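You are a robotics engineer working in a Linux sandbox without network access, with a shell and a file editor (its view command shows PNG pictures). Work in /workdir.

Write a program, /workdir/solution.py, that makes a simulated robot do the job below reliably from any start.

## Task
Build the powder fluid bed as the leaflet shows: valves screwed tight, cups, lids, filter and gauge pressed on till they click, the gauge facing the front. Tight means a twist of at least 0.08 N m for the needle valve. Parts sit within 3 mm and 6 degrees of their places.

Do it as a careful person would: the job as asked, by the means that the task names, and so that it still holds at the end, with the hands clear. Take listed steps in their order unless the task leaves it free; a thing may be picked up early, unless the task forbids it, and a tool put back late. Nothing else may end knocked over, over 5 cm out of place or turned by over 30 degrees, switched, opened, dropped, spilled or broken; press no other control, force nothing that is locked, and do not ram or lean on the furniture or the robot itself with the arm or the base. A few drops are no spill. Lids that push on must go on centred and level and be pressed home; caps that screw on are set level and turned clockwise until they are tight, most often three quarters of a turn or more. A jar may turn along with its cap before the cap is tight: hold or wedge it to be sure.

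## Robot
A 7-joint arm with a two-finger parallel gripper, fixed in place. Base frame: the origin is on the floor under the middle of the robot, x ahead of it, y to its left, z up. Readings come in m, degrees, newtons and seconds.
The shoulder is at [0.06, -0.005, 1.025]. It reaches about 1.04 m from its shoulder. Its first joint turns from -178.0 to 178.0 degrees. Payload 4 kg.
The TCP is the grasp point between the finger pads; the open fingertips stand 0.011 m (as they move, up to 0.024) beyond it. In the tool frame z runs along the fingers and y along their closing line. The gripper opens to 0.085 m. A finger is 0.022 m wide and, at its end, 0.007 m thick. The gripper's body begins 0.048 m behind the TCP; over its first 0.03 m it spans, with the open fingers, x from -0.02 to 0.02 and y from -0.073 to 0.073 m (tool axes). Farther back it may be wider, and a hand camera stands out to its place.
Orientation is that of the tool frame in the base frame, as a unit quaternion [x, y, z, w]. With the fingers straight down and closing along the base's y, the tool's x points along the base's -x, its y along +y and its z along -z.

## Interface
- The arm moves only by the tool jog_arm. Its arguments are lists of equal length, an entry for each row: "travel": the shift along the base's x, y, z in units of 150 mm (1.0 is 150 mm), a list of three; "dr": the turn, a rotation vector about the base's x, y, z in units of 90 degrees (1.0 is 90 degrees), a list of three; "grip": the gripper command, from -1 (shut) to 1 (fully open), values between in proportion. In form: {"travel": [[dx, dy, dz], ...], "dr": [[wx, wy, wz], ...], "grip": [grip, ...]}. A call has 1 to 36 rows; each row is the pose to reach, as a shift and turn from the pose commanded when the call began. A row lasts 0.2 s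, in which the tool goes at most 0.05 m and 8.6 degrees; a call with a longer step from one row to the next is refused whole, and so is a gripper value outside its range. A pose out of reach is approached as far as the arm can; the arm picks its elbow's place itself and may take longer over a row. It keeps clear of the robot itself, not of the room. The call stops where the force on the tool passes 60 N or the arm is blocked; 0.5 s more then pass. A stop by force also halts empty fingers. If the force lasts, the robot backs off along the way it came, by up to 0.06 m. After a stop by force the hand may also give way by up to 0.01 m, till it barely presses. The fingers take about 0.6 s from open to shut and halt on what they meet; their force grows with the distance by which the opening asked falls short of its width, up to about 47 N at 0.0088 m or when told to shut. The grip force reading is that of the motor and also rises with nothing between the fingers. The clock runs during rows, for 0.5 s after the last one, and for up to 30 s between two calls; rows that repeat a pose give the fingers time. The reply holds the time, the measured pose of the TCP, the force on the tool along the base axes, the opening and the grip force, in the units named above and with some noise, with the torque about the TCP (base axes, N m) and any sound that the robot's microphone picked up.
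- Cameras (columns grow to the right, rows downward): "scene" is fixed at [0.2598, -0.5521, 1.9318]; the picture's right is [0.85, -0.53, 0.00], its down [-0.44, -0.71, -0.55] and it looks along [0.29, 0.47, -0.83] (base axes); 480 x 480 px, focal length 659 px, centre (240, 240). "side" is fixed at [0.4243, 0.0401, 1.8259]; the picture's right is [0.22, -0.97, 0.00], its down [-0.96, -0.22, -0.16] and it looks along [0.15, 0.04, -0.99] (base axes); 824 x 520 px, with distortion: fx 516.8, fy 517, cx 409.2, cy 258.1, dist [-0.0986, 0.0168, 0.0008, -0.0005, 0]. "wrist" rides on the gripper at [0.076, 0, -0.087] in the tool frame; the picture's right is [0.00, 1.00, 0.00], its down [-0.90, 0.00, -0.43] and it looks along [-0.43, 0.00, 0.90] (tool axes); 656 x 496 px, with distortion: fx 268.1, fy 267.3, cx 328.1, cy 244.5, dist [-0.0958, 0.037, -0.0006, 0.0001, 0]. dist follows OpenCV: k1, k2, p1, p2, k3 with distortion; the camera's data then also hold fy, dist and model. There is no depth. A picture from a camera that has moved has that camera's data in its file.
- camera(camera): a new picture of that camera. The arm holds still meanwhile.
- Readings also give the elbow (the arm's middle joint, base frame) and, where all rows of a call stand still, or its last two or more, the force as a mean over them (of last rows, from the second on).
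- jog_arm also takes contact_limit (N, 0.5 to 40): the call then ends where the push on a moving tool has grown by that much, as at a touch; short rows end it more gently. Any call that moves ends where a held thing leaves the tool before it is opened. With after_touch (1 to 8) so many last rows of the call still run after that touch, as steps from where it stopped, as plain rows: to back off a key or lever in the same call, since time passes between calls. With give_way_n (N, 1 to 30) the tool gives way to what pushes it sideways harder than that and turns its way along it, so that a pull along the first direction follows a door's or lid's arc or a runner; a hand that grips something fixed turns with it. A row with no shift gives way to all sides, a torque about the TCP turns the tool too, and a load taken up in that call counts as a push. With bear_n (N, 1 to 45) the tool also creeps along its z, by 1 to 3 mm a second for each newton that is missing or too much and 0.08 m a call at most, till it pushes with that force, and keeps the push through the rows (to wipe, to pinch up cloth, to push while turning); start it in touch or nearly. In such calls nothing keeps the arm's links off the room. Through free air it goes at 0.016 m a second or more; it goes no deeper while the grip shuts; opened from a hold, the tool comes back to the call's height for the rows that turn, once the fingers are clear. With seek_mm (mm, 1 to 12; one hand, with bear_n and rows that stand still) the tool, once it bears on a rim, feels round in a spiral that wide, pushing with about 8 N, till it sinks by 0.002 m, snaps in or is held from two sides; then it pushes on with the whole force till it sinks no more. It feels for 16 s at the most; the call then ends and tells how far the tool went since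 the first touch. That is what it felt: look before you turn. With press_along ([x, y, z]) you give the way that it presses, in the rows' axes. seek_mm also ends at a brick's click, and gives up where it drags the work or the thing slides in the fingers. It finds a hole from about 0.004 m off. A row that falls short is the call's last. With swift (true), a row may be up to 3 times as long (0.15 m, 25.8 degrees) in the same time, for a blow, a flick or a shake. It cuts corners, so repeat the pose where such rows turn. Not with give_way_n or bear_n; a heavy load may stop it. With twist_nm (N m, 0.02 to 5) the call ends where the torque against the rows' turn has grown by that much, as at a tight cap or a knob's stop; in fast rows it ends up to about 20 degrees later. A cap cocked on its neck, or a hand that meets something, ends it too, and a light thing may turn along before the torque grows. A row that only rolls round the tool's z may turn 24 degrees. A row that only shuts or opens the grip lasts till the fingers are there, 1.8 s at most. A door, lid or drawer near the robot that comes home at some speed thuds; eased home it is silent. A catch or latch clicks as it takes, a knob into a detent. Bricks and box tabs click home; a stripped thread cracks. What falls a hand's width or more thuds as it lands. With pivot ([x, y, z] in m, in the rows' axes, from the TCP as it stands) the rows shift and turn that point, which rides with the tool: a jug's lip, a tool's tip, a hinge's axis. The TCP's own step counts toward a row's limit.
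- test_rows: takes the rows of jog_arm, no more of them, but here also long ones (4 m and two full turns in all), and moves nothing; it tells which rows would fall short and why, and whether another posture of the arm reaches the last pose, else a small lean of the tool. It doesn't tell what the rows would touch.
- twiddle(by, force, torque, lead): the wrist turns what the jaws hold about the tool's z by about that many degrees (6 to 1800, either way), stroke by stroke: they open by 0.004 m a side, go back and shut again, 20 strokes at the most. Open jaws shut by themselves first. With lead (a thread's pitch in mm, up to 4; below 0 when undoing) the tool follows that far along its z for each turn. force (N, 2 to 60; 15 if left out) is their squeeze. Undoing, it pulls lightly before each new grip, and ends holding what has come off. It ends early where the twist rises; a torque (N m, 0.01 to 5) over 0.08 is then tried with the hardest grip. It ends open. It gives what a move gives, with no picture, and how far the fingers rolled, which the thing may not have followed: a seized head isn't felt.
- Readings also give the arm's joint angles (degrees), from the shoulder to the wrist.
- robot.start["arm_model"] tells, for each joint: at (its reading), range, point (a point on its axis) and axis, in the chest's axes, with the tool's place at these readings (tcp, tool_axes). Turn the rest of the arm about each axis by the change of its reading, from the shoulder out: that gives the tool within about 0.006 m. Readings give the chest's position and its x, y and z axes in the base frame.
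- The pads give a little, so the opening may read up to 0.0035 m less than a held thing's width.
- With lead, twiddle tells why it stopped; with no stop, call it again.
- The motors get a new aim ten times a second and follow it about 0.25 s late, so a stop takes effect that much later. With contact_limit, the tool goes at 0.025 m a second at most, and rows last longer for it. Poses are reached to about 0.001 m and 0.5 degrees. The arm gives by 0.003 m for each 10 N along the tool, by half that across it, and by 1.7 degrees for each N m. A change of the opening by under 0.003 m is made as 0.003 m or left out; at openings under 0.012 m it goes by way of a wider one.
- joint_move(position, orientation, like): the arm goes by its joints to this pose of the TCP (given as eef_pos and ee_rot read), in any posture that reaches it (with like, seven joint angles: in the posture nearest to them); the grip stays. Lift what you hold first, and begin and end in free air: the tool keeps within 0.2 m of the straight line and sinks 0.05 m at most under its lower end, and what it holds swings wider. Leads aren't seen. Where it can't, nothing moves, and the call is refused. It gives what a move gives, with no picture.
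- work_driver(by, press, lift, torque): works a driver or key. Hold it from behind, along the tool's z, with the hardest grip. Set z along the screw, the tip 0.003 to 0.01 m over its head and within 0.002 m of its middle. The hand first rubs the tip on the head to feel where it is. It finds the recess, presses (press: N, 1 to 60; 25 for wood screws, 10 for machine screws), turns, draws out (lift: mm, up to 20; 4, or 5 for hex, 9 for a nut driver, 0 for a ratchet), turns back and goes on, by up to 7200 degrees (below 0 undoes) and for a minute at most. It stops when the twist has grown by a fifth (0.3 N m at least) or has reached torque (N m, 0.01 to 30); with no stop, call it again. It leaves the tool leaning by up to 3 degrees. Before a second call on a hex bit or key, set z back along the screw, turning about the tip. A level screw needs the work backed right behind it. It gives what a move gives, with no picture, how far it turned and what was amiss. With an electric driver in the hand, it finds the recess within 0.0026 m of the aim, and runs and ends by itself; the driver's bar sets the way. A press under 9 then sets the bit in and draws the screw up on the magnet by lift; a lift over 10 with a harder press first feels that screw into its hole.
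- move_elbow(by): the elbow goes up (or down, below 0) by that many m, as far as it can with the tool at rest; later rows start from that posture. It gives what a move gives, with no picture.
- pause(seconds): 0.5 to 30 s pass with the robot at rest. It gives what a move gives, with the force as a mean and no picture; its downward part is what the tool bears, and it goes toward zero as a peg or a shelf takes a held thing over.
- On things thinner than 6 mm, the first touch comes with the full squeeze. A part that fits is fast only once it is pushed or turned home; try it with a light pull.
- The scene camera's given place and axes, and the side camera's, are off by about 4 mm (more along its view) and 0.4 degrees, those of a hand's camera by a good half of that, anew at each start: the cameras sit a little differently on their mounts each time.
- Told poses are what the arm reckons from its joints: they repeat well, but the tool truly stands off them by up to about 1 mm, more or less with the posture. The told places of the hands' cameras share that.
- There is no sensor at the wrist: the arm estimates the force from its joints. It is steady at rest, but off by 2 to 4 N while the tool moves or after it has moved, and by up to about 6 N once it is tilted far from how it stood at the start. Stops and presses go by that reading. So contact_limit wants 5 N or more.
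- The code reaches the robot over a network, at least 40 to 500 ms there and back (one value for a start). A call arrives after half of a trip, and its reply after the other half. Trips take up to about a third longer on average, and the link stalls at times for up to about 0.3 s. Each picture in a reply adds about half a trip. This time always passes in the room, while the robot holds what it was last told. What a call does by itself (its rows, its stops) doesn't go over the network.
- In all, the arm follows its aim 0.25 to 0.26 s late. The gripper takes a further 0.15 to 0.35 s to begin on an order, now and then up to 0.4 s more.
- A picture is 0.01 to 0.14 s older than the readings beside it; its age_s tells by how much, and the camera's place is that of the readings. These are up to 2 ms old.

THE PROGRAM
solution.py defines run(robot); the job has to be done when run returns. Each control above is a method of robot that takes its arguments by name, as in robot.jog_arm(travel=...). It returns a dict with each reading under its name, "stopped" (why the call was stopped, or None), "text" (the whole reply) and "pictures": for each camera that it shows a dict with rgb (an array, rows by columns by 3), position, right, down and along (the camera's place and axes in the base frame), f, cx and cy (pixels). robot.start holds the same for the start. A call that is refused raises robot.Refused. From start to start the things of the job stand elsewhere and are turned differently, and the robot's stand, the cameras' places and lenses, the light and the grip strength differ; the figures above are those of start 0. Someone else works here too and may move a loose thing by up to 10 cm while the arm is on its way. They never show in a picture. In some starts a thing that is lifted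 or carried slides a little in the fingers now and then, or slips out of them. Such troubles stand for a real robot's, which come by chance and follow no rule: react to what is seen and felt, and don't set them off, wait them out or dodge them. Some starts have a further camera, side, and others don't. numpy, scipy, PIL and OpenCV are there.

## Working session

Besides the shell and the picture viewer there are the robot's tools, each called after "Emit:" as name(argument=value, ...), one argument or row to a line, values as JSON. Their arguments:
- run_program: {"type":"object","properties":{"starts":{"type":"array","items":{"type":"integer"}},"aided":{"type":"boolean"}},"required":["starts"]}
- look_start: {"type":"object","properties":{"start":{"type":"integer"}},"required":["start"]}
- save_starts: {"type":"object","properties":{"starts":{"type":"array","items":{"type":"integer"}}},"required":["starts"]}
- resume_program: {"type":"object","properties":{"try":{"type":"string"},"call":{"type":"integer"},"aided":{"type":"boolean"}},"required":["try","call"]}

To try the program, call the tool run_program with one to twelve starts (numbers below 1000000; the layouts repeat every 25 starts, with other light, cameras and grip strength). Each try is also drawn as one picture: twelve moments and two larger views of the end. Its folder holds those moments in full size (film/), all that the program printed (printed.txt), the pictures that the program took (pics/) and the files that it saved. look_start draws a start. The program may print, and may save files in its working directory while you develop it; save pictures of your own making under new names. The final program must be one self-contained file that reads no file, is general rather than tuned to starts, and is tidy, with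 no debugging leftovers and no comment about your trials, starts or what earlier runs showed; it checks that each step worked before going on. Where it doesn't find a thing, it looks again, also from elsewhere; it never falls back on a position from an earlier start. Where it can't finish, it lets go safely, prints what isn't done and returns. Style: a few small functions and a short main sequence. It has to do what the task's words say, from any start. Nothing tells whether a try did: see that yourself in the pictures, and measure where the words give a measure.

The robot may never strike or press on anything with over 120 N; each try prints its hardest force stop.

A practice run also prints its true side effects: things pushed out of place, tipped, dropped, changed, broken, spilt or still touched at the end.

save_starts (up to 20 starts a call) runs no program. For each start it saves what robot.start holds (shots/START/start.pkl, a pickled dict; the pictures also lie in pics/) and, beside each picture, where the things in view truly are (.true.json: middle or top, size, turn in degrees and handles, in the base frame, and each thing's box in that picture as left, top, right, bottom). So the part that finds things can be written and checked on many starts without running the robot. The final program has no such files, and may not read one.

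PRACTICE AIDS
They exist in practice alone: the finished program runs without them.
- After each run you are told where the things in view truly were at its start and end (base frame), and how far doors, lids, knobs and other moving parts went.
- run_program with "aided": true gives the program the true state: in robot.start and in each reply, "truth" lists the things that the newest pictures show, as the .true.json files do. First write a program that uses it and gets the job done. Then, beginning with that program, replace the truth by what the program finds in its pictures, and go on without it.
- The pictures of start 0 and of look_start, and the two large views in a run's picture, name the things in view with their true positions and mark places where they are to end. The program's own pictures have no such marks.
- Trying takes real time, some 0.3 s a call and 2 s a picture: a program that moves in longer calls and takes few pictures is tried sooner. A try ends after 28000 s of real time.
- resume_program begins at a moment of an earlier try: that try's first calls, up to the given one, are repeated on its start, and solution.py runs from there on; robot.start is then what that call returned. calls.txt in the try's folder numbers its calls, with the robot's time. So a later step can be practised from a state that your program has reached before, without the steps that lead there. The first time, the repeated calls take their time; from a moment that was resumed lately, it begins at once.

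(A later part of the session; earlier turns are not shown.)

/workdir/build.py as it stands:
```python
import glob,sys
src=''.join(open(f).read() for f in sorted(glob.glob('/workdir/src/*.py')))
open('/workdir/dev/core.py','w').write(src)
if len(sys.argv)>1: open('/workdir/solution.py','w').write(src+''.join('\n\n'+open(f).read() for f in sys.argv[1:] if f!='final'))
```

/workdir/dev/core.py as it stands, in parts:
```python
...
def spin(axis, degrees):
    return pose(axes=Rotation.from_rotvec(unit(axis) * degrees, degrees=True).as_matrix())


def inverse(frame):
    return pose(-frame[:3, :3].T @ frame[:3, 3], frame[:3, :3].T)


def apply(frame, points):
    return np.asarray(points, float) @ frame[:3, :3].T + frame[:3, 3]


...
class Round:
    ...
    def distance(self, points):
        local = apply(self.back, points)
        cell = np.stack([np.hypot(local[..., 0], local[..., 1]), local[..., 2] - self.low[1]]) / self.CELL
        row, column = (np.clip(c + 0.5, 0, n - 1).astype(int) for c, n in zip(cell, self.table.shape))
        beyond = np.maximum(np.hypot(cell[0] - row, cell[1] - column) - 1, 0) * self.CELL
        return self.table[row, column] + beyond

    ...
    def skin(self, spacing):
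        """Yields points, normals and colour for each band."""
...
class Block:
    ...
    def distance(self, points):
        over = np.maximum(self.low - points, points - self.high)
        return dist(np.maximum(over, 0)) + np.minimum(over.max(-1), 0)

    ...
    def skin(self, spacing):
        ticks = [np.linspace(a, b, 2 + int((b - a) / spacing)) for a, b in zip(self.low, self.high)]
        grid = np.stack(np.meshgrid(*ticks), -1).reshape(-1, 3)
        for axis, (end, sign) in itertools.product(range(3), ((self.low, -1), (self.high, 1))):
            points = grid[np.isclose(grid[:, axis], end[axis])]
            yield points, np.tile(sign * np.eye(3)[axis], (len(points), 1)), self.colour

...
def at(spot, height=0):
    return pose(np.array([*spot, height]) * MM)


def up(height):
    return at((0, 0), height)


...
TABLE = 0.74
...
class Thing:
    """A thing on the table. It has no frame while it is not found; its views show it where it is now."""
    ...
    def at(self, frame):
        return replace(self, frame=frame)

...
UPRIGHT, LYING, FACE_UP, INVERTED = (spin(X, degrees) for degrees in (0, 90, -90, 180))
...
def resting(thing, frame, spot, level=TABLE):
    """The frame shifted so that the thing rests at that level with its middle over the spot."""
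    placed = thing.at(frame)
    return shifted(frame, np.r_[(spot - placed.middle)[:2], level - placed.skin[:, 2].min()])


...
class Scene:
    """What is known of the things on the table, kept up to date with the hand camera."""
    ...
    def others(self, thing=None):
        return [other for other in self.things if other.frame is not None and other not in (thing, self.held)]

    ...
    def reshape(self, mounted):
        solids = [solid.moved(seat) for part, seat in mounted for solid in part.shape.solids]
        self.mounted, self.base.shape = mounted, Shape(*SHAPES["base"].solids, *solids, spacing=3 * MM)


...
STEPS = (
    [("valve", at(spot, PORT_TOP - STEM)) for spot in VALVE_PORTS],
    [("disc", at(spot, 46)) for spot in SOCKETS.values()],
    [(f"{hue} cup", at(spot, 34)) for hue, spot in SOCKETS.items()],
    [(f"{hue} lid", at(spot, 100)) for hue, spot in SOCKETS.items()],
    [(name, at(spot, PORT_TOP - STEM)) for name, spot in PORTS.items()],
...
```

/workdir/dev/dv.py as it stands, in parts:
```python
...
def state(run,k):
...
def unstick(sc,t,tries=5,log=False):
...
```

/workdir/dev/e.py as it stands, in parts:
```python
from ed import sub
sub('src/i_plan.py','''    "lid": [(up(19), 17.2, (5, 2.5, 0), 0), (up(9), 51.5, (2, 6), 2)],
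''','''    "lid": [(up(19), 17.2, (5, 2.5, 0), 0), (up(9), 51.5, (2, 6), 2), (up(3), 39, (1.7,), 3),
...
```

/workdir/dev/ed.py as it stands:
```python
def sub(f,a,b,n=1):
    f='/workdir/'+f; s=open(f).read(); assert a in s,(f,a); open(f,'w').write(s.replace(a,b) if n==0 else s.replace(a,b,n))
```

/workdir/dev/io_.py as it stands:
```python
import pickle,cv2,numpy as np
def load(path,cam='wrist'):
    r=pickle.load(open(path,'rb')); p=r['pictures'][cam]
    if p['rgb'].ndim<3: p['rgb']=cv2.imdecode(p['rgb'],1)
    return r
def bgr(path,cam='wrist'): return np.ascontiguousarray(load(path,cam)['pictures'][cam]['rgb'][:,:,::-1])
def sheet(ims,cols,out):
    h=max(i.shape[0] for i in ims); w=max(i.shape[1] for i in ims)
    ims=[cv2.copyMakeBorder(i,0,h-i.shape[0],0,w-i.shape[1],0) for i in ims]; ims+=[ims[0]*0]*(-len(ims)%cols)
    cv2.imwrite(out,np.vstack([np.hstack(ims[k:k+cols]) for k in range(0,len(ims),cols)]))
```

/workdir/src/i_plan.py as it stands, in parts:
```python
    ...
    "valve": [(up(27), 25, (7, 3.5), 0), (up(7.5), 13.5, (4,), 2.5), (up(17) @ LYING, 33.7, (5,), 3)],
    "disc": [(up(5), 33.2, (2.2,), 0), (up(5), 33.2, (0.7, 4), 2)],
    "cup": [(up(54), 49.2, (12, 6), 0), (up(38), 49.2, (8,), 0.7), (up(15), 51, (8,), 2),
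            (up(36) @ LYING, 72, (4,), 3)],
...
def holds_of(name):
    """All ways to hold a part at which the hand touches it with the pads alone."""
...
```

```bash
cd /workdir; cat src/c_models.py; sed -n 1,200p src/f_find.py
```

```text
# ---------------------------------------------------------------- the kit and the hand, in mm

HUES = ("purple", "orange", "green")
SOCKETS = {hue: (x, 30) for hue, x in zip(HUES, (-55, 30, 115))}
VALVE_PORTS = [(x, -40) for x, _ in SOCKETS.values()]
PORTS = {"filter": (-128, -35), "gauge": (-128, 35)}
RACK_HOLES = [(-45, 80), (45, 80), (-60, -68), (0, -68), (60, -68)]
PEDESTALS = [(-66, -68), (0, -68), (66, -68)]
BOARD_TOP, RACK_TOP, PEDESTAL_TOP, PORT_TOP, STEM = 12, 27, 18, 38, 12


def at(spot, height=0):
    return pose(np.array([*spot, height]) * MM)


def up(height):
    return at((0, 0), height)


def turned(colour, *corners):
    return [(radius, height, colour) for radius, height in corners]


def cup_shape(hue):
    return Shape(Round(turned("white", (21.5, 0), (25.5, 0), (25.5, 26), (24.6, 29.4)) + turned(hue, (24.6, 63.3))
                       + turned("white", (24.6, 72), (20.7, 72))
                       + turned("hollow", (20.7, 27), (15.5, 25), (15.5, 22), (21.5, 22), (21.5, 0))))


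def base_shape():
    sockets = [Round(turned(hue, (0, 24), (27, 24), (27, 34), (20.6, 34))
                     + turned("grey", (20.6, 50), (18.2, 50), (18.2, 46), (3.9, 46))
                     + turned("black", (0, 46)), at(spot)) for hue, spot in SOCKETS.items()]
    ports = [Round(turned("brass", (0, 24), (9, 24), (9, 38), (4.9, 38), (4.2, 36.7))
                   + turned("hollow", (4.2, 25), (0, 25)), at(spot)) for spot in VALVE_PORTS + list(PORTS.values())]
    return Shape(Block((-160, -70, 0), (160, 70, 24)), *sockets, *ports, spacing=3.5 * MM)


def rack_hole(spot):
    return Round(turned("wood", (0, 20), (6, 20), (6, RACK_TOP + 0.4), (4.2, RACK_TOP + 0.4))
                 + turned("hollow", (0, RACK_TOP + 0.4)), at(spot))


def board_shape(*solids):
    return Shape(Block((-100, -110, 0), (100, 110, BOARD_TOP), "wood"),
                 Block((-45, -106, 0), (45, -92, BOARD_TOP + 0.5), "paper"), *solids, spacing=4 * MM)


SHAPES = {
    "valve": Shape(Round(turned("brass", (0, 0), (1.6, 0), (3.4, 2.5), (3.4, 12), (7, 12), (7, 20))
                         + turned("black", (12.6, 20), (12.6, 33), (11.8, 34), (0, 34))), spacing=1.5 * MM),
    "disc": Shape(Round(turned("cream", (0, 0), (16.6, 0), (16.6, 9.8), (0, 9.8))), spacing=2 * MM),
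    "filter": Shape(Round(turned("brass", (0, 0), (2.7, 0), (3.6, 1.2), (3.6, 12), (6.8, 12), (6.8, 18))
                          + turned("blue", (12, 18), (13.75, 20.6), (13.75, 52.4), (12, 55), (3.2, 55))
                          + turned("brass", (3.2, 60), (2.2, 67), (0, 67))), spacing=2 * MM),
    "gauge": Shape(Round(turned("brass", (0, 0), (2.6, 0), (3.4, 1.2), (3.4, 12), (6.6, 12), (6.6, 17.5),
                                (4.8, 17.5), (4.8, 27), (0, 27))),
                   Round(turned("black", (0, -9.6), (19.7, -9.6), (19.7, 9.8), (18.1, 9.8)) + turned("dial", (0, 9.8)),
                         up(45) @ spin(X, 90)), spacing=2 * MM),
    **{f"{hue} cup": cup_shape(hue) for hue in HUES},
    **{f"{hue} lid": Shape(Round(turned(hue, (0, 0), (19.5, 0), (19.5, 6), (25.75, 6), (25.75, 11.6),
                                        (8.6, 11.6), (8.6, 26.2), (0, 26.2)))) for hue in HUES},
    "base": base_shape(),
    "rack board": board_shape(*(Block((-85, y - 11, 0), (85, y + 11, RACK_TOP), "wood") for y in (-68, 80)),
                              *map(rack_hole, RACK_HOLES)),
    "cup board": board_shape(*(Round(turned("wood", (0, 0), (12, 0), (12, PEDESTAL_TOP), (0, PEDESTAL_TOP)), at(spot))
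                               for spot in PEDESTALS)),
    "leaflet": Shape(Block((-210, 0, -3), (210, 292, 0), "paper"), spacing=10 * MM),
}


def fingertip(opening):
    """How far the fingertips stand beyond the TCP."""
    return np.sqrt(0.0575 ** 2 - (opening / 2 - 0.0055) ** 2) - 0.0330


@lru_cache(maxsize=None)
def hand_shape(opening_mm):
    half, tip = opening_mm / 2, fingertip(opening_mm * MM) / MM
    finger = [((-11, half, tip - 37.5), (11, half + 7.3, tip)),
              ((-8, half + 4, tip - 40), (8, half + 11, tip - 10)),
              ((-8, half + 4, tip - 44), (8, half + 15, tip - 26)),
              ((-18, half + 2, tip - 60), (18, half + 16, tip - 38)),
              ((-14, half + 2, tip - 60), (14, half + 32, tip - 44))]
    mirrored = [((a, -e, c), (d, -b, f)) for (a, b, c), (d, e, f) in finger]
    body = [((-20, -73, -100), (20, 73, -49)), ((-37, -38, -145), (37, 38, -72)),
            ((-62, -20, -135), (-30, 20, -88)), ((60, -18, -122), (106, 18, -76)),
            ((30, -50, -178), (88, 50, -140)), ((-46, -46, -330), (46, 46, -145))]
    return Shape(*(Block(*corners) for corners in finger + mirrored + body), spacing=6 * MM)


# ---------------------------------------------------------------- searching pictures for things

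UPRIGHT, LYING, FACE_UP, INVERTED = (spin(X, degrees) for degrees in (0, 90, -90, 180))
ANY, ALL_ROUND, FACING_ROBOT = (0,), range(0, 360, 18), range(-162, -17, 6)
SURE, LIKELY = 0.72, 0.58  # shares of a thing's outline that the pictures confirm
STEM_AREA = (50, 500)
EVIDENCE = {"brass": 2.5, "white": 0.4, "dial": 0.5, "grey": 0.2}


@dataclass
class Looks:
    """How to search for a kind of thing: the colours of its telling patches (none for its own hue), their least
    and most area in square mm, its resting poses with their headings, and how far it may tilt from them."""
    colours: tuple
    area: tuple
    rests: list
    tilt: float = 0.01
    reaches: tuple = FINE


LOOKS = {
    "base": Looks(("orange",), (150, 7000), [(UPRIGHT, range(0, 360, 5))], reaches=WIDE),
    "leaflet": Looks(("paper",), (15e3, 1e6), [(spin(X, 65), FACING_ROBOT)], reaches=(30, 30, 20) + WIDEST),
    "board": Looks(("wood",), (12e3, 7e4), [(UPRIGHT, FACING_ROBOT)], reaches=WIDEST),
    "cup": Looks((), (150, 4500), [(UPRIGHT, ANY), (LYING, ALL_ROUND), (INVERTED, ANY)], 6),
    "filter": Looks(("blue",), (200, 2500), [(UPRIGHT, ANY), (LYING, ALL_ROUND)], 8),
    "lid": Looks((), (400, 4500), [(UPRIGHT, ANY), (INVERTED, ANY), (spin(X, 139), ALL_ROUND[::2]),
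                                   (spin(X, 35), ALL_ROUND[::2])], 6),
    "gauge": Looks(("black", "glare"), (250, 4000), [(rest, ALL_ROUND) for rest in (UPRIGHT, LYING, FACE_UP)]
                   + [(spin(Y, tilt), ALL_ROUND) for tilt in (68, -68, 100, -100)], 8),
    "valve": Looks(("black",), (150, 2000), [(UPRIGHT, ANY), (LYING, ALL_ROUND), (INVERTED, ANY)], 8),
    "disc": Looks(("cream",), (250, 2500), [(UPRIGHT, ANY), (LYING, ALL_ROUND[:10])], 1.5),
}


def in_region(point, around):
    return 0.33 < point[0] < 1.15 and abs(point[1]) < 0.7 and (around is None or dist(point[:2], around[:2]) < 0.08)


def unexplained(view, known):
    """A mask of the pixels that neither the hand nor the colours of a known thing account for."""
    mask = view.free.astype(np.uint8)
    for thing in known:
        if thing.kind != "board" and view.sees(thing.skin[::20]).any():
            points, colours, area = painted(view, thing, 10 ** 6, (*COLOURS, "hollow"))
            if thing.kind == "leaflet":
                colours = np.where(points[:, 2] > TABLE + 0.035, "print", colours)
            for colour in set(colours):
                cover = np.zeros_like(mask)
                for pixel in view.project(points[colours == colour]).round().astype(int).tolist():
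                    cv2.circle(cover, pixel, round(area ** 0.5), 1, -1)
                mask[cover * view.layers.get(colour, 255) > 60] = 0
    return mask


def patches(masks, colour, area, around):
    """The middles of crisp, unexplained patches of a colour, each from the view that shows it best."""
    found, kept = [], []
    for view, mask in masks.items():
        picked = cv2.morphologyEx((view.layers[colour] > 127) * mask, cv2.MORPH_OPEN, np.ones((3, 3)))
        contrast = cv2.morphologyEx(view.even, cv2.MORPH_GRADIENT, np.ones((5, 5))).max(-1)
        inner = cv2.erode(view.free.astype(np.uint8), np.ones((5, 5)), borderValue=0)
        for rim in cv2.findContours(picked, cv2.RETR_LIST, cv2.CHAIN_APPROX_NONE)[0]:
            moments, (columns, rows) = cv2.moments(rim), rim[:, 0].T
            if moments["m00"] < 12 or cv2.contourArea(rim, True) > 0:
                continue
            pixel = np.array([moments["m10"], moments["m01"]]) / moments["m00"]
            spot = view.on_level(pixel, TABLE + 0.03)[0]
            size = cv2.contourArea((view.on_level(rim, TABLE + 0.03)[:, :2] / MM).astype(np.float32))
            crispness = np.percentile(contrast[rows, columns], 20) * min(size / area[0], 2)
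            if area[0] < size < area[1] and in_region(spot, around):
                rank = dist(spot, view.eye) + (not inner[rows, columns].all()) + (crispness < 0.5)
                found.append((rank, view, pixel, spot, size ** 0.5 * MM, crispness))
    for _, view, pixel, spot, size, crispness in sorted(found, key=lambda patch: patch[0]):
        if all(dist(spot, other[3]) > 0.5 * max(size, 0.03) for other in kept):
            kept.append((crispness, view, pixel, spot))
    return [patch[1:] for patch in sorted(kept, key=lambda patch: -patch[0])[:12]]


def colour_support(masks, thing, shifts):
    """For each shift of a thing: the area in square mm that shows its colours, less that which does not."""
    total, middle = np.zeros(len(shifts)), thing.middle
    for view, mask in masks.items():
        points, colours, area = painted(view, thing, most=150 if thing.small else 400)
        pixels = view.project(points)[:, None] + view.project(middle + shifts) - view.project(middle)
        weights = np.array([EVIDENCE.get(colour, 1) for colour in colours])[:, None] * sample(mask, pixels)
        scale = (middle - view.eye) @ view.frame[:3, 2] / view.lens[0, 0] / MM
        total += np.sum(weights * (share_of(view, colours, pixels) - 0.35), 0) * area * scale ** 2
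    return total / len(masks)


def resting(thing, frame, spot, level=TABLE):
    """The frame shifted so that the thing rests at that level with its middle over the spot."""
    placed = thing.at(frame)
    return shifted(frame, np.r_[(spot - placed.middle)[:2], level - placed.skin[:, 2].min()])


def guesses(thing, colour, view, pixel, masks, tumbled):
    """The poses that explain a patch best: at rest on something low, or if tumbled also higher up and leaning.
    Each comes with the degrees by which it may tilt."""
    grid = np.array(list(itertools.product(range(-2, 3), range(-2, 3), [0]))) * max(3 * MM, thing.shape.radius / 16)
    ray, found = view.rays(pixel)[0], []
    lifts = np.outer(np.arange(19 if tumbled else 5 if thing.small else 1) * 6 * MM, ray / ray[2])[:, None]

    def best_of(frame, shifts):
        support = colour_support(masks, thing.at(frame), shifts)
        return support.max(), shifted(frame, shifts[support.argmax()])

    def anchored(frame):
        frame = resting(thing, frame, view.on_level(pixel, TABLE + 0.03)[0])
        points, colours, _ = painted(view, thing.at(frame))
        anchor = (points[colours == colour] if colour in colours else points).mean(0)
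        return best_of(shifted(frame, view.on_level(pixel, anchor[2])[0] - anchor), np.vstack(grid + lifts))

    def climbed(guess, steps):
        turns = np.unique(np.vstack([0 * X, np.diag(steps), -np.diag(steps)]), axis=0)
        shifts = np.vstack((grid + np.array([lifts[0], lifts[1], -lifts[1]]) if tumbled else grid[None]) / 2)
        for _ in range(8):
            frames = [nudged(guess[1], np.r_[0, 0, 0, np.radians(turn)], thing.at(guess[1]).middle) for turn in turns]
            better = max((best_of(frame, shifts) for frame in frames), key=lambda other: other[0])
            if better[0] <= guess[0] + 0.005 * abs(guess[0]):
                break
            guess = better
        return guess

    for rest, headings in LOOKS[thing.kind].rests:
        tried = [anchored(spin(Z, heading) @ rest) for heading in headings]
        found += [(guess, np.ptp(headings[:2]) / 2)
                  for before, guess, after in zip(tried[-1:] + tried, tried, tried[1:] + tried)
                  if guess[0] >= max(before[0], after[0], 0)]
    for tilt in (0, 15)[:1 + tumbled]:
        best = [climbed(guess, (tilt, tilt, turn)) for guess, turn in sorted(found, key=lambda peak: -peak[0][0])[:5]]
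        yield from ((frame, tilt) for support, frame in best if support > 0.6 * max(guess[0] for guess in best))


def leads(wanted, masks, tumbled, around):
    """Poses worth trying for a thing, each with its tilt and the views that show its place."""
    def near(spot, first=None):
        return sorted((view for view in masks if view is first or view.sees(spot[None])[0]),
                      key=lambda view: (view is not first, dist(view.eye, spot)))[:4]

    looks = LOOKS[wanted.kind]
    signs = dict.fromkeys(looks.colours or wanted.name.split()[:1], looks.area)
    if tumbled and "black" in signs:
        signs["brass"] = STEM_AREA
    if wanted.last_frame is not None and in_region(wanted.last_frame[:3, 3], around):
        yield wanted.last_frame, 0, near(wanted.at(wanted.last_frame).middle)
    for colour, area in signs.items():
        for view, pixel, spot in patches(masks, colour, area, around):
            views = near(spot, view)
            for guess in guesses(wanted, colour, view, pixel, {other: masks[other] for other in views[:3]}, tumbled):
                yield *guess, views


def candidates(wanted, masks, known, tumbled, around):
    """Poses at which the pictures may show a thing, each with a score and a certainty."""
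    looks = LOOKS[wanted.kind]
    for frame, tilt, views in leads(wanted, masks, tumbled and wanted.small, around):
        thing = replace(wanted, frame=frame, views=tuple(views))
        freedom = play(4 if thing.small else (25, 25, 0.01), (tilt or looks.tilt, tilt or looks.tilt, 8))
        fit(thing, views, known, freedom, WIDE if tumbled and thing.small else looks.reaches)
        edges, colours, sight = agreement(thing, views, known)
        if (len(views) > 1 and edges > (0.45 if thing.small else 0.35) and colours > (0.42 if edges < 0.7 else 0.3)
                and sight > 0.25 and thing.skin[:, 2].min() > TABLE - 5 * MM):
            support = colour_support({view: masks[view] for view in views}, thing, np.zeros((1, 3)))[0]
            yield support * edges ** 2 * (0.9 if tilt else 1), edges - max(0.6 - sight, 0), thing


def crowds(one, other):
    """Whether one thing would stand in another."""
    if dist(one.middle, other.middle) > one.shape.radius + other.shape.radius or other.small > one.small:
        return False
    if one.small > other.small:
        return np.mean(other.distance(one.skin[::3]) < -2.5 * MM) > 0.15
    return max(np.mean(a.distance(b.skin[::3]) < 1.5 * MM) for a, b in ((one, other), (other, one))) > 0.15


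def identify(missing, views, known, tumbled=False, around=None):
    """Gives a frame to the missing things that the pictures show beyond doubt; lists the finds that need a closer
    look. Parts that may have tumbled always do, unless this is the closer look around a spot."""
    doubtful, needed = [], LIKELY if around is not None else 1 if tumbled else SURE
    for kinds in ("base", "leaflet", "cup lid filter", "disc", "gauge valve", "board"):
        wanted = [thing for thing in missing if thing.kind in kinds.split()]
        masks = {view: unexplained(view, known) for view in views} if wanted else {}
        scored = [entry for sort in {thing.name: thing for thing in wanted}.values()
                  for entry in candidates(sort, masks, known, tumbled, around)]
        for score, certainty, candidate in sorted(scored, key=lambda entry: -entry[0]):
            thing = next((t for t in wanted if t.name == candidate.name and t.frame is None), None)
            if thing and not any(crowds(candidate, other) for other in known):
                if thing.small and certainty <= needed:
                    doubtful.append((score * (certainty > LIKELY), candidate))
                else:
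                    thing.frame, thing.views = candidate.frame, candidate.views
                    known = known + [thing]
    return [candidate for _, candidate in sorted(doubtful, key=lambda entry: -entry[0])]
```

```bash
cd /workdir; cat src/e_match.py | sed -n 1,60p; cat dev/hook.py; cat dev/lg.sh dev/at.sh
```

```text
# ---------------------------------------------------------------- fitting shapes to pictures

FINE, WIDE, WIDEST = (3.5, 2.5, 1.5, 1.5), (7, 5, 3.5, 2.5, 1.5), (14, 10, 7, 5, 3.5, 2.5, 1.5, 1.5)


@dataclass(eq=False)
class Thing:
    """A thing on the table. It has no frame while it is not found; its views show it where it is now."""
    name: str
    frame: np.ndarray = None
    shape: Shape = None
    views: tuple = ()
    last_frame: np.ndarray = None
    clicked: bool = False

    def __post_init__(self):
        self.shape = self.shape or SHAPES[self.name]

    def at(self, frame):
        return replace(self, frame=frame)

    @property
    def small(self):
        return self.shape.radius < 0.1

    @property
    def kind(self):
        return self.name.split()[-1]

    @property
    def middle(self):
        return apply(self.frame, self.shape.middle)

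    @property
    def skin(self):
        return apply(self.frame, self.shape.points)

    def distance(self, points):
        return self.shape.distance(apply(inverse(self.frame), points))


def share_of(view, colours, pixels):
    """For each row of pixels, how much they have the colour of that row."""
    result = np.full(pixels.shape[:-1], 0.5)
    for colour in set(colours) & set(COLOURS):
        result[colours == colour] = sample(view.layers[colour], pixels[colours == colour]) / 255
    return result


def visible_outline(view, thing, others):
    outline = thing.shape.outline(apply(inverse(thing.frame), view.eye))
    seen = view.sees(apply(thing.frame, outline[0]), others)
    return [part[seen] for part in outline]


def match_edges(view, frame, outline, reach):
    """For each point of an outline: the nearest fitting edge, its normal and its strength."""
    points, tangents, inward, inner, outer = outline
import pickle as _pk, copy as _cp, time as _tm
class Spy:
    def __init__(s,r): s.__dict__['r']=r; s.__dict__['n']=0; s.__dict__['calls']=0; s.__dict__['last']=r.start; s.__dict__['log']=open('log.txt','w')
    def say(s,*a): print(*a,file=s.log,flush=True)
    def __getattr__(s,k):
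        f=getattr(s.r,k)
        if k in('start','Refused'): return f
        def g(**kw):
            r=f(**kw); s.calls+=1
            if k=='camera':
                _S['truth']=r.get('truth'); q=_cp.deepcopy(r); q['last']={a:b for a,b in s.last.items() if a not in('pictures','truth')}; p=q['pictures'][kw['camera']]; p['rgb']=cv2.imencode('.png',p['rgb'])[1]
                _pk.dump(q,open(f'p{s.n:03d}.pkl','wb')); s.say(f'#{s.calls} pic {s.n}'); s.n+=1
            elif 'eef_pos' in r:
                s.last=r; known=('time','eef_pos','ee_rot','contact_force','wrist_torque','width','gripper_force','joint angles','elbow','chest','joints allow','mean force')
                o={a:b for a,b in kw.items() if a not in('travel','dr','grip','press_along','position','orientation','like','pivot')}
                s.say(f"#{s.calls} {k[:5]}{len(kw.get('grip',[]))} t{r['time']:.0f} p{np.round(np.array(r['eef_pos'])*1000,1).tolist()} F{r['contact_force']} Tz{r['wrist_torque'][2]} w{r['width']*1000:.1f} j{np.round(r['joint angles']).astype(int).tolist()}".replace(', ',','),o or '',[l[:70] for l in r['text'].splitlines() if not l.startswith(known)] or '')
            return r
        return g
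#!/bin/bash
# lg.sh run from to : compact log
cut -c1-${W:-200} /workdir/runs/$1/log.txt | sed 's/ j\[[^]]*\]//; s/jog_a/j/; s/contact_limit/cl/; s/the force on the tool changed.*/touch/' | awk -v a=$2 -v b=$3 '/^#/{n=substr($1,2)+0} n>=a&&n<=b'
#!/bin/bash
# at.sh run pattern nth before after
f=/workdir/runs/$1/log.txt; n=$(grep -n -E "$2" $f | sed -n $3p | cut -d: -f1); sed -n $((n-$4)),$((n+$5))p $f | grep -v '^#[0-9]* pic' | sed "s/ j\[[^]]*\]//; s/jog_a/j/; s/'contact_limit'/cl/; s/the force on the tool changed.*/touch/; s/; the commanded pose.*//" | cut -c1-${W:-170}; echo
```

```bash
cd /workdir; python3 build.py; cat > dev/t_rests.py <<'EOF'
from dv import *
run=sys.argv[1]; rng=np.random.default_rng(int(sys.argv[2]))
v,sc=state(run,14); sc.held=None
RESTS={'green lid':[('inv',INVERTED),('139',spin(X,139)),('35',spin(X,35)),('up',UPRIGHT)],'green cup':[('inv',INVERTED),('lying',LYING)],'disc':[('edge',LYING),('flat',UPRIGHT)],'valve':[('inv',INVERTED),('lying',spin(X,108))],
'filter':[('lying',spin(X,100))],'gauge':[('down',LYING),('faceup',FACE_UP),('e68',spin(Y,68)),('e100',spin(Y,100))]}
for name,rests in RESTS.items():
    t=[t for t in sc.things if t.name==name][0]; keep=t.frame
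    for lab,r in rests:
        out=[]
        for k in range(3):
            while True:
                spot=np.array([rng.uniform(.42,.95),rng.uniform(-.45,.45),TABLE])
                t.frame=resting(t,spin(Z,rng.uniform(0,360))@r,spot)
                if min(o.distance(t.skin[::5]).min() for o in sc.others(t))>.002 and apply(inverse(sc.leaflet.frame),spot)[2]>.02: break
            ok,h=unstick(sc,t,3); out.append(f"{'' if ok else 'FAIL'}{(spot[:2]*1000).round().astype(int).tolist()}"+','.join(h))
        print(name,lab,*out,flush=True)
    t.frame=keep
EOF
(timeout 560 python3 dev/t_rests.py 028_start300 1 > /tmp/r1.txt 2>&1 &  timeout 560 python3 dev/t_rests.py 028_start304 2 > /tmp/r2.txt 2>&1; wait); cat /tmp/r1.txt; echo; cat /tmp/r2.txt
```

```text
green lid inv [859, -82]move9/w52(2s) [435, 228]move9/w52(1s) [595, 260]move9/w52(1s)
green lid 139 [660, -329]move7/w52(2s) [528, -214]move12/w52(1s) [694, -346]move13/w52(1s)
green lid 35 [832, 102]move1/w17(0s) [441, 26]move0/w17(0s) [453, 127]move1/w17(0s)
green lid up [498, 288]move0/w17(0s) [837, -278]move2/w17(0s) [521, -377]move0/w17(0s)
green cup inv [565, -444]move14/w49(1s) [802, 302]move14/w49(1s) [931, -315]move14/w49(1s)
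green cup lying [894, -70]move4/w49(0s) [433, 156]move4/w49(0s) [550, 242]move4/w49(0s)
disc edge [861, -394]drag[23, -51](2s),move4/w33(1s) [507, -112]move2/w33(2s) FAIL[786, -289]drag[15, 54](1s),drag[20, 14](2s),drag[-48, 5](2s)
disc flat [423, -214]move3/w33(0s) [476, 120]move3/w33(0s) [459, -218]move3/w33(0s)
valve inv [790, -334]move18/w14(1s) [731, 306]move18/w14(1s) [613, -46]move21/w14(1s)
valve lying [478, -267]move12/w25(1s) [822, 87]move6/w25(0s) [786, 0]move14/w25(1s)
filter lying [688, 257]move13/w28(1s) [827, 23]move15/w28(1s) [869, -338]move5/w28(0s)
gauge down [866, -99]move32/w39(4s) [817, -51]move28/w39(2s) [900, -435]drag[-15, -54](2s),drag[-24, -51](2s),move35/w39(2s)
gauge faceup [612, 235]move9/w39(0s) [488, -250]move18/w39(1s) [626, 262]move10/w39(0s)
gauge e68 [572, 254]move13/w20(1s) [460, 417]move13/w20(1s) [830, 26]move13/w20(1s)
gauge e100 [438, -282]move3/w20(2s) [722, -307]move6/w20(2s) [502, 9]move19/w20(1s)

green lid inv [520, -400]move9/w52(2s) [768, 56]move9/w52(2s) [649, 152]move9/w52(1s)
green lid 139 [788, -354]move10/w52(1s) [473, -415]move12/w52(1s) [480, -432]move16/w52(1s)
green lid 35 [473, -44]move0/w17(0s) [785, 50]move2/w17(0s) [427, -183]move0/w17(0s)
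green lid up [446, -99]move0/w17(0s) [697, -444]move1/w17(0s) [531, -54]move0/w17(0s)
green cup inv [718, 244]move14/w49(2s) [518, -39]move14/w49(1s) [448, 429]move14/w49(1s)
green cup lying [466, -221]move4/w49(0s) [716, 192]move10/w49(1s) [422, 366]move3/w49(0s)
disc edge [611, 178]move7/w33(2s) [501, -98]move2/w33(2s) [524, -391]move2/w33(1s)
disc flat FAIL[815, -412]drag[-13, 38](2s),drag[17, 27](2s),drag[5, -32](2s) [549, -29]move3/w33(1s) [521, -24]move3/w33(1s)
valve inv [809, -211]move18/w14(1s) [501, -61]move19/w14(1s) [543, -391]move18/w14(1s)
valve lying [610, -371]move16/w25(1s) [444, 111]move9/w25(0s) [451, -190]move8/w25(0s)
filter lying [516, 214]move6/w28(0s) [579, -399]move5/w28(0s) [432, -160]move11/w28(1s)
gauge down [447, 20]move17/w39(3s) [585, 202]move26/w12(3s) [484, 282]move16/w39(1s)
gauge faceup [621, -98]move20/w39(1s) [676, 143]move18/w39(1s) [713, 119]move11/w39(1s)
gauge e68 [450, -25]move4/w20(0s) [469, 207]move4/w20(0s) [448, 39]move4/w20(0s)
gauge e100 [489, -284]move5/w20(2s) [747, 131]move6/w20(0s) FAIL[753, -440]drag[14, 37](2s),drag[21, 34](2s),drag[-10, 30](2s)
```

```bash
cd /workdir; cat > dev/e1.py <<'EOF'
from ed import sub
sub('src/i_plan.py','''    "disc": [(up(5), 33.2, (2.2,), 0), (up(5), 33.2, (0.7, 4), 2)],''','''    "disc": [(up(5), 33.2, (2.2,), 0), (up(5), 33.2, (0.7, 4), 2)]
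    + [(at((x, 0), 8), 33.2, (1,), 2.9) for x in (-6, 6)],''')
EOF
python3 dev/e1.py; python3 build.py; cat > dev/t_far.py <<'EOF'
from dv import *
rng=np.random.default_rng(1)
print(len(holds_of('disc')))
for run in ('028_start300','028_start304'):
    v,sc=state(run,14); sc.held=None
    t=[t for t in sc.things if t.name=='disc'][0]
    for spot in ([.815,-.412],[.786,-.289],[.9,-.35],[.9,.35],[.7,.55],[.95,0.]):
        for r in (UPRIGHT,LYING):
            spot3=np.array([*spot,TABLE]); t.frame=resting(t,spin(Z,rng.uniform(0,360))@r,spot3)
            if min(o.distance(t.skin[::5]).min() for o in sc.others(t))>.002:
                ok,h=unstick(sc,t,4); print(spot,'flat' if r is UPRIGHT else 'edge','' if ok else 'FAIL',*h,flush=True)
EOF
timeout 500 python3 dev/t_far.py
```

```text
164
[0.815, -0.412] flat  drag[23, -51](2s) move6/w33(0s)
[0.815, -0.412] edge FAIL drag[-4, -40](2s) drag[20, -14](2s) drag[-8, 1](2s) drag[8, -2](2s)
[0.786, -0.289] flat  move7/w33(0s)
[0.786, -0.289] edge FAIL drag[-32, 46](2s) drag[-51, -23](2s) drag[-39, -10](2s) drag[-40, -27](2s)
[0.9, -0.35] flat  drag[20, -44](2s) move9/w33(0s)
[0.9, -0.35] edge FAIL drag[-13, -46](2s) drag[-29, -28](2s) drag[-51, -23](2s) drag[-5, -56](2s)
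[0.9, 0.35] flat FAIL NODRAG(2s)
[0.9, 0.35] edge FAIL NODRAG(3s)
[0.95, 0.0] flat FAIL NODRAG(2s)
[0.95, 0.0] edge FAIL NODRAG(3s)
[0.815, -0.412] flat  move9/w33(0s)
[0.815, -0.412] edge  move8/w33(0s)
[0.786, -0.289] edge  move8/w33(1s)
[0.9, -0.35] flat  drag[-29, -48](2s) move9/w33(0s)
[0.9, -0.35] edge FAIL drag[-14, -37](2s) drag[-20, -52](2s) drag[3, 7](2s) drag[-4, -7](2s)
[0.9, 0.35] flat  drag[5, -32](2s) drag[4, 7](2s) drag[-5, -24](2s) move9/w33(0s)
[0.9, 0.35] edge  move8/w33(1s)
[0.7, 0.55] flat  move8/w33(0s)
[0.7, 0.55] edge  move8/w33(1s)
[0.95, 0.0] flat FAIL NODRAG(3s)
[0.95, 0.0] edge FAIL NODRAG(3s)
```

```bash
cd /workdir; for s in 302 307 301; do echo == $s; grep -n -E "TESTDROP|ATTACH|RECOVER|PLAN.*inf" runs/028_start$s/log.txt | tail -32 | head -24 | cut -c1-110 | while IFS=: read n rest; do c=$(head -$n runs/028_start$s/log.txt | grep '^#' | tail -1 | cut -d' ' -f1); echo "$c $rest"; done | uniq -f1 | tail -12; done; head -3 runs/028_start302/calls.txt
```

```text
== 302
#437 TESTDROP green lid [746.  -0. 901.]
#437 RECOVER Mishap('the arm was stopped on its way') 
#495 ATTACH purple lid
#507 TESTDROP orange lid [656. -85. 923.]
#507 RECOVER Mishap('the arm was stopped on its way') 
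#581 ATTACH orange lid
#581 PLAN 0.4s cost inf
#602 PLAN 0.3s cost inf
#645 PLAN 0.4s cost inf
#666 PLAN 0.3s cost inf
#688 PLAN 0.4s cost inf
#709 PLAN 0.3s cost inf
== 307
#591 TESTDROP orange lid [739.  26. 889.]
#591 RECOVER Mishap('the arm was stopped on its way') 
#595 TESTDROP orange lid [ 591. -109.  900.]
#633 ATTACH orange lid
#654 ATTACH purple lid
#675 ATTACH green lid
#687 TESTDROP filter [ 727. -192.  939.]
#687 RECOVER Mishap('the arm was stopped on its way') 
#736 ATTACH filter
#748 TESTDROP gauge [732. -70. 943.]
#748 RECOVER Mishap('the arm was stopped on its way') 
#800 TESTDROP gauge [696.  72. 942.]
== 301
#509 ATTACH orange cup
#530 ATTACH purple lid
#544 TESTDROP green lid [ 712. -167.  914.]
#544 RECOVER Mishap('the arm was stopped on its way') 
#570 ATTACH green lid
#591 ATTACH orange lid
#603 TESTDROP filter [ 672. -221.  940.]
#603 RECOVER Mishap('the arm was stopped on its way') 
#634 TESTDROP filter [659.  76. 933.]
#634 RECOVER Mishap('the arm was stopped on its way') 
#665 TESTDROP gauge [737.  82. 943.]
#665 RECOVER Mishap('the arm was stopped on its way') 
1 7.8 s joint_move
2 11.8 s jog_arm
3 12.0 s camera
```

```bash
cd /workdir; for s in 307 301; do echo == $s; grep -n -E "PLAN.*inf" runs/028_start$s/log.txt | head -3 | while IFS=: read n rest; do c=$(head -$n runs/028_start$s/log.txt | grep '^#' | tail -1 | cut -d' ' -f1-3); echo "$c $rest"; done; done; W=140 dev/lg.sh 028_start302 579 584;  sed -n 579,583p runs/028_start302/calls.txt
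cat > dev/hook_resume.py <<'EOF'
def _restore(s,arm):
    import glob,os
    _i0(s,arm); run,call=RESUME[int(os.getcwd().split('start')[-1])]
    S=[S for S in (_pk.load(open(f,'rb')) for f in sorted(glob.glob(f'/workdir/runs/{run}/s[0-9][0-9][0-9].pkl'))) if S['calls']<=call][-1]
    s.things=[Thing(n,f) for n,f in S['things']]; s.base,s.leaflet,s.rack=s.things[:3]; s.mount,s.cast,s.surveyed=S['mount'],S['cast'],True
    s.reshape([(Thing(n),next(q for st in STEPS for m,q in st if m==n and np.allclose(q,seat))) for n,seat in S['seats']])
_i0=Scene.__init__; Scene.__init__=_restore
PATIENCE=10
EOF
```

```text
== 307
#818 pic 163 PLAN 0.7s cost inf
#839 pic 170 PLAN 0.8s cost inf
#860 pic 177 PLAN 0.6s cost inf
== 301
#732 pic 143 PLAN 4.4s cost inf
#579 j2 t1174 p[662.0,0.4,877.8] F[-1.8,1.7,0.5] Tz0.12 w34.4  
#580 j5 t1176 p[657.6,0.7,897.5] F[-0.7,1.0,-1.2] Tz-0.14 w34.4  
#581 pic 108
  look True 0.7s orange lid [663.7, 1.4, 853.3] err[1.7, 1.4, 0.3] tilt 0/0
SITS True orange lid [0.7, 0.0, -0.7] 0
SITS True orange lid [0.7, 0.0, -0.7] 0
ATTACH orange lid
PLAN 0.4s cost inf
#582 j1 t1178 p[657.3,0.9,906.1] F[-1.2,2.0,-0.1] Tz-0.11 w34.4  
#583 j2 t1180 p[657.4,0.9,906.3] F[-1.1,2.1,0.0] Tz-0.11 w0.0  
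#584 j6 t1182 p[699.8,-39.3,850.8] F[-1.1,-0.8,0.5] Tz0.19 w0.0  
579 1174.2 s jog_arm
580 1175.9 s jog_arm
581 1176.1 s camera
582 1178.3 s jog_arm
583 1180.0 s jog_arm
```

```bash
cd /workdir; for s in "302 581" "307 818" "301 732"; do set -- $s; W=110 dev/lg.sh 028_start$1 $2 $(($2+7)) | grep -E "pic|look|RECOVER" ; done; echo 'RESUME={302:("028_start302",585),307:("028_start307",822),301:("028_start301",736)}' > dev/hook_r.py; cp -r src dev/src_029; python3 build.py dev/hook.py dev/hook2.py dev/hook_r.py dev/hook_resume.py
```

```text
#581 pic 108
  look True 0.7s orange lid [663.7, 1.4, 853.3] err[1.7, 1.4, 0.3] tilt 0/0
#585 pic 109
  look True 0.7s
#818 pic 163
#822 pic 164
  look True 0.9s
#732 pic 143
#736 pic 144
  look True 0.7s
```

Emit:
resume_program(
  try="028_start302",
  call=581,
  aided=true,
)

```text
start 302: the program ran to its end; ended at 1593 s after 240 calls; force stops 0; side effects: none; picture: runs/029_start302/film.png
truly, at the start (base frame, m): fluid bed base middle [0.632, -0.028, 0.765], turned -1.0 degrees; porous disc middle [0.594, 0.283, 0.763], turned -9.0 degrees; porous disc middle [0.584, 0.218, 0.763], turned -9.0 degrees; porous disc middle [0.574, 0.152, 0.763], turned -9.0 degrees; powder cup middle [0.709, 0.138, 0.788], turned -99.0 degrees; cup lid middle [0.65, -0.363, 0.765], turned -85.0 degrees; needle valve middle [0.549, -0.308, 0.767], turned -127.0 degrees; powder cup middle [0.727, 0.256, 0.788], turned -99.0 degrees; cup lid middle [0.655, -0.429, 0.765], turned -85.0 degrees; needle valve middle [0.58, -0.369, 0.772], turned -85.0 degrees; powder cup middle [0.659, 0.206, 0.788], turned -99.0 degrees; cup lid middle [0.644, -0.297, 0.765], turned -85.0 degrees; needle valve middle [0.585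, -0.429, 0.772], turned -85.0 degrees; air gauge middle [0.712, -0.402, 0.784], turned -111.0 degrees; air filter middle [0.724, -0.312, 0.788], turned -85.0 degrees; cup and disc board middle [0.651, 0.207, 0.749], turned -99.0 degrees
truly, at the end (base frame, m): fluid bed base middle [0.632, -0.029, 0.765], turned -1.0 degrees; porous disc middle [0.748, -0.002, 0.791], turned -35.0 degrees; porous disc middle [0.578, 0.002, 0.791], turned -35.0 degrees; porous disc middle [0.662, 0.0, 0.791], turned -27.0 degrees; powder cup middle [0.577, 0.002, 0.81], turned -121.0 degrees; cup lid middle [0.577, 0.002, 0.853], turned -70.0 degrees; needle valve middle [0.746, -0.072, 0.783], turned -141.0 degrees; powder cup middle [0.662, 0.0, 0.81], turned -113.0 degrees; cup lid middle [0.662, 0.0, 0.853], turned -73.0 degrees; needle valve middle [0.576, -0.068, 0.783], turned -45.0 degrees; powder cup middle [0.747, -0.002, 0.81], turned -117.0 degrees; cup lid middle [0.594, -0.186, 0.753], turned -20.0 degrees; needle valve middle [0.661, -0.07, 0.783], turned -41.0 degrees; air gauge middle [0.712, -0.402, 0.784], turned -111.0 degrees; air filter middle [0.724, -0.312, 0.788], turned -85.0 degrees; cup and disc board middle [0.651, 0.207, 0.749], turned -99.0 degrees
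Not done: green lid, filter, gauge
cpu 59 calls 240 t 1592.6
```

```bash
cd /workdir; grep -v -E '^#[0-9]+ pic' runs/029_start302/log.txt | grep -E "PLAN|DRAG|RECOVER|SEARCH|green lid|TAKE|LOWER" | cut -c1-190 | head -70
```

```text
PLAN 3.4s cost inf
   track green lid [698.9, -38.0, 779.7] moved 1.1 agr [0.64, 0.98, 0.81] err[0.9, 1.0, 0.7] tilt 139/139
DRAG None
SEARCH 2s False doubt ['green lid [702.8, -47.9, 776.9]', 'green lid [702.8, -47.8, 776.9]']
    green lid NONE  
SEARCH 3s [703.0, -48.0, 777.0] doubt []
    green lid [703.0, -48.0, 777.5] [0.87, 0.99, 1.0] err[1.0, 2.0, 0.5] tilt 176/180
PLAN 3.8s cost 16.2 green lid [703.0, -48.0, 777.5] pitch 180 w39 open 45 holdcost 12.0 -> None [669.0, -185.0, 767.0] tilt 176
  look True 1.1s green lid [703.0, -48.0, 777.3] err[1.0, 2.0, 0.3] tilt 176/180
  look True 1.0s green lid [702.9, -48.0, 777.0] err[0.9, 2.0, 0.0] tilt 176/180
TAKE True
  hold green lid shift(tool) [3.3, -1.2, -5.2] rot [-0.1, 8.9, 0.0] [0.7, 0.98, 0.88] err[2.1, 0.7, 4.6] tilt 167/173
  hold green lid shift(tool) [0.1, 0.2, 0.3] rot [0.0, -0.4, -0.0] [0.71, 0.97, 0.89] err[3.8, 0.1, 3.9] tilt 176/178
LOWER green lid True gap [0.4, -0.1, 3.9] lean 4 roll 0
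  look True 0.4s green lid [668.4, -184.8, 754.7] err[1.4, 0.2, 1.7] tilt 178/180
PLAN 1.2s cost 8.9 green lid [668.4, -184.8, 754.7] pitch 135 w52 open 68 holdcost 7.1 -> None [671.0, 145.0, 778.0] tilt 178
  look True 0.9s green lid [667.6, -184.6, 753.4] err[0.6, 0.4, 0.4] tilt 178/180
  look True 0.6s green lid [667.7, -184.6, 753.6] err[0.7, 0.4, 0.6] tilt 178/180
TAKE True
  hold green lid shift(tool) [-0.2, -0.4, -0.0] rot [0.3, 2.1, 0.3] [0.75, 0.91, 0.98] err[0.1, 0.9, 0.2] tilt 180/180
  hold green lid shift(tool) [0.8, -0.4, -0.0] rot [0.4, 3.2, 0.3] [0.89, 0.94, 0.97] err[1.2, 1.9, -0.0] tilt 179/178
LOWER green lid True gap [-0.3, -0.2, 1.3] lean 37 roll -2
  look True 0.3s green lid [668.7, 144.7, 766.8] err[0.7, 2.7, 1.8] tilt 174/180
PLAN 1.5s cost 8.8 green lid [668.7, 144.7, 766.8] pitch 135 w52 open 68 holdcost 7.1 -> None [671.0, -185.0, 767.0] tilt 174
  look True 0.8s green lid [668.4, 144.7, 767.0] err[0.4, 2.7, 2.0] tilt 174/180
  look True 0.8s green lid [668.2, 144.9, 766.7] err[0.2, 2.9, 1.7] tilt 174/180
TAKE True
  hold green lid shift(tool) [-0.2, -0.7, 1.3] rot [-0.1, -0.2, -0.1] [0.8, 1.0, 0.99] err[0.6, 0.9, 1.7] tilt 173/173
  hold green lid shift(tool) [0.3, -0.3, -0.1] rot [0.0, 0.0, 0.0] [0.84, 1.0, 0.98] err[0.3, 1.0, 1.0] tilt 174/173
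LOWER green lid True gap [0.3, 0.8, 1.9] lean 39 roll -3
   track green lid [670.3, -184.3, 755.7] moved 2.7 agr [0.85, 0.98, 1.0] err[0.9, 1.6, 3.2] tilt 174/180
  look True 0.5s green lid [668.8, -186.4, 756.4] err[0.8, 1.6, 3.4] tilt 174/180
PLAN 1.4s cost 8.6 green lid [668.8, -186.4, 756.4] pitch 135 w52 open 68 holdcost 7.1 -> None [671.0, 145.0, 779.0] tilt 174
  look True 0.8s green lid [668.7, -186.4, 756.8] err[0.7, 1.6, 3.8] tilt 174/180
  look True 0.6s green lid [668.6, -186.4, 756.8] err[0.6, 1.6, 3.8] tilt 174/180
TAKE True
  hold green lid shift(tool) [0.3, -0.9, 1.5] rot [0.0, -0.6, 0.0] [0.76, 0.97, 0.98] err[0.1, 1.2, 1.6] tilt 173/177
  hold green lid shift(tool) [0.2, -0.4, 0.0] rot [0.0, 0.0, 0.0] [0.8, 0.97, 0.96] err[0.5, 1.7, 1.5] tilt 174/177
LOWER green lid True gap [0.2, -0.4, 1.9] lean 39 roll 19
  look True 0.4s green lid [670.6, 145.1, 766.2] err[0.6, 2.1, 1.2] tilt 174/180
PLAN 1.4s cost 8.8 green lid [670.6, 145.1, 766.2] pitch 135 w52 open 68 holdcost 7.1 -> None [671.0, -185.0, 767.0] tilt 174
  look True 0.8s green lid [670.3, 145.4, 766.2] err[0.3, 2.4, 1.2] tilt 174/180
  look True 0.7s green lid [670.1, 145.4, 766.7] err[0.1, 2.4, 1.7] tilt 174/180
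TAKE True
  hold green lid shift(tool) [0.2, -1.0, 1.1] rot [0.1, 0.0, 0.1] [0.82, 1.0, 0.99] err[0.8, 1.6, 1.8] tilt 174/175
  hold green lid shift(tool) [0.2, 0.2, -0.1] rot [0.1, -0.6, 0.1] [0.82, 1.0, 0.98] err[1.2, 1.3, 2.1] tilt 173/175
LOWER green lid True gap [-0.4, -0.1, 2.1] lean 40 roll -5
  look True 0.5s green lid [668.5, -185.7, 756.4] err[0.5, 1.3, 3.4] tilt 174/180
PLAN 1.5s cost 8.6 green lid [668.5, -185.7, 756.4] pitch 135 w52 open 68 holdcost 7.1 -> None [596.0, -185.0, 767.0] tilt 174
  look True 0.8s green lid [668.4, -185.6, 756.8] err[0.4, 1.4, 3.8] tilt 174/180
  look True 0.6s green lid [668.5, -185.6, 756.7] err[0.5, 1.4, 3.7] tilt 174/180
TAKE True
  hold green lid shift(tool) [-0.5, -1.0, 1.5] rot [-0.1, -0.6, -0.1] [0.8, 1.0, 0.98] err[0.7, 0.9, 2.1] tilt 173/180
  hold green lid shift(tool) [0.4, 0.0, -0.7] rot [-0.1, 0.1, -0.1] [0.86, 1.0, 0.98] err[0.8, 1.5, 2.7] tilt 174/179
LOWER green lid True gap [0.5, -0.5, 2.0] lean 40 roll -9
  look True 0.4s green lid [595.5, -185.4, 756.8] err[0.5, 1.6, 3.8] tilt 174/180
PLAN 1.3s cost 8.6 green lid [595.5, -185.4, 756.8] pitch 135 w52 open 68 holdcost 7.1 -> None [671.0, -185.0, 767.0] tilt 174
  look True 0.9s green lid [595.8, -185.2, 756.5] err[0.8, 1.8, 3.5] tilt 174/180
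  look True 0.5s green lid [595.8, -185.5, 755.7] err[0.8, 1.5, 2.7] tilt 174/180
TAKE True
  hold green lid shift(tool) [0.0, -0.7, 0.9] rot [-0.0, -0.2, -0.1] [0.85, 1.0, 1.0] err[1.0, 1.1, 1.7] tilt 174/174
  hold green lid shift(tool) [-0.0, 0.0, 0.4] rot [0.1, 0.0, 0.1] [0.86, 0.99, 0.99] err[0.5, 0.8, 1.9] tilt 174/174
LOWER green lid True gap [-0.1, 0.1, 1.7] lean 39 roll -4
  look True 0.5s green lid [668.7, -185.3, 756.8] err[0.7, 1.7, 3.8] tilt 174/180
PLAN 1.3s cost 8.6 green lid [668.7, -185.3, 756.8] pitch 135 w52 open 68 holdcost 7.1 -> None [596.0, -185.0, 767.0] tilt 174
  look True 0.8s green lid [668.5, -185.3, 757.2] err[0.5, 1.7, 4.2] tilt 174/180
  look True 0.6s green lid [668.6, -185.3, 756.9] err[0.6, 1.7, 3.9] tilt 174/180
TAKE True
  hold green lid shift(tool) [-0.4, -1.5, 1.7] rot [-0.1, -0.7, -0.1] [0.78, 1.0, 0.97] err[0.6, 1.6, 1.8] tilt 174/180
  hold green lid shift(tool) [0.2, 0.2, -0.6] rot [-0.1, -0.3, -0.1] [0.87, 1.0, 0.98] err[0.6, 1.4, 2.7] tilt 174/179
```

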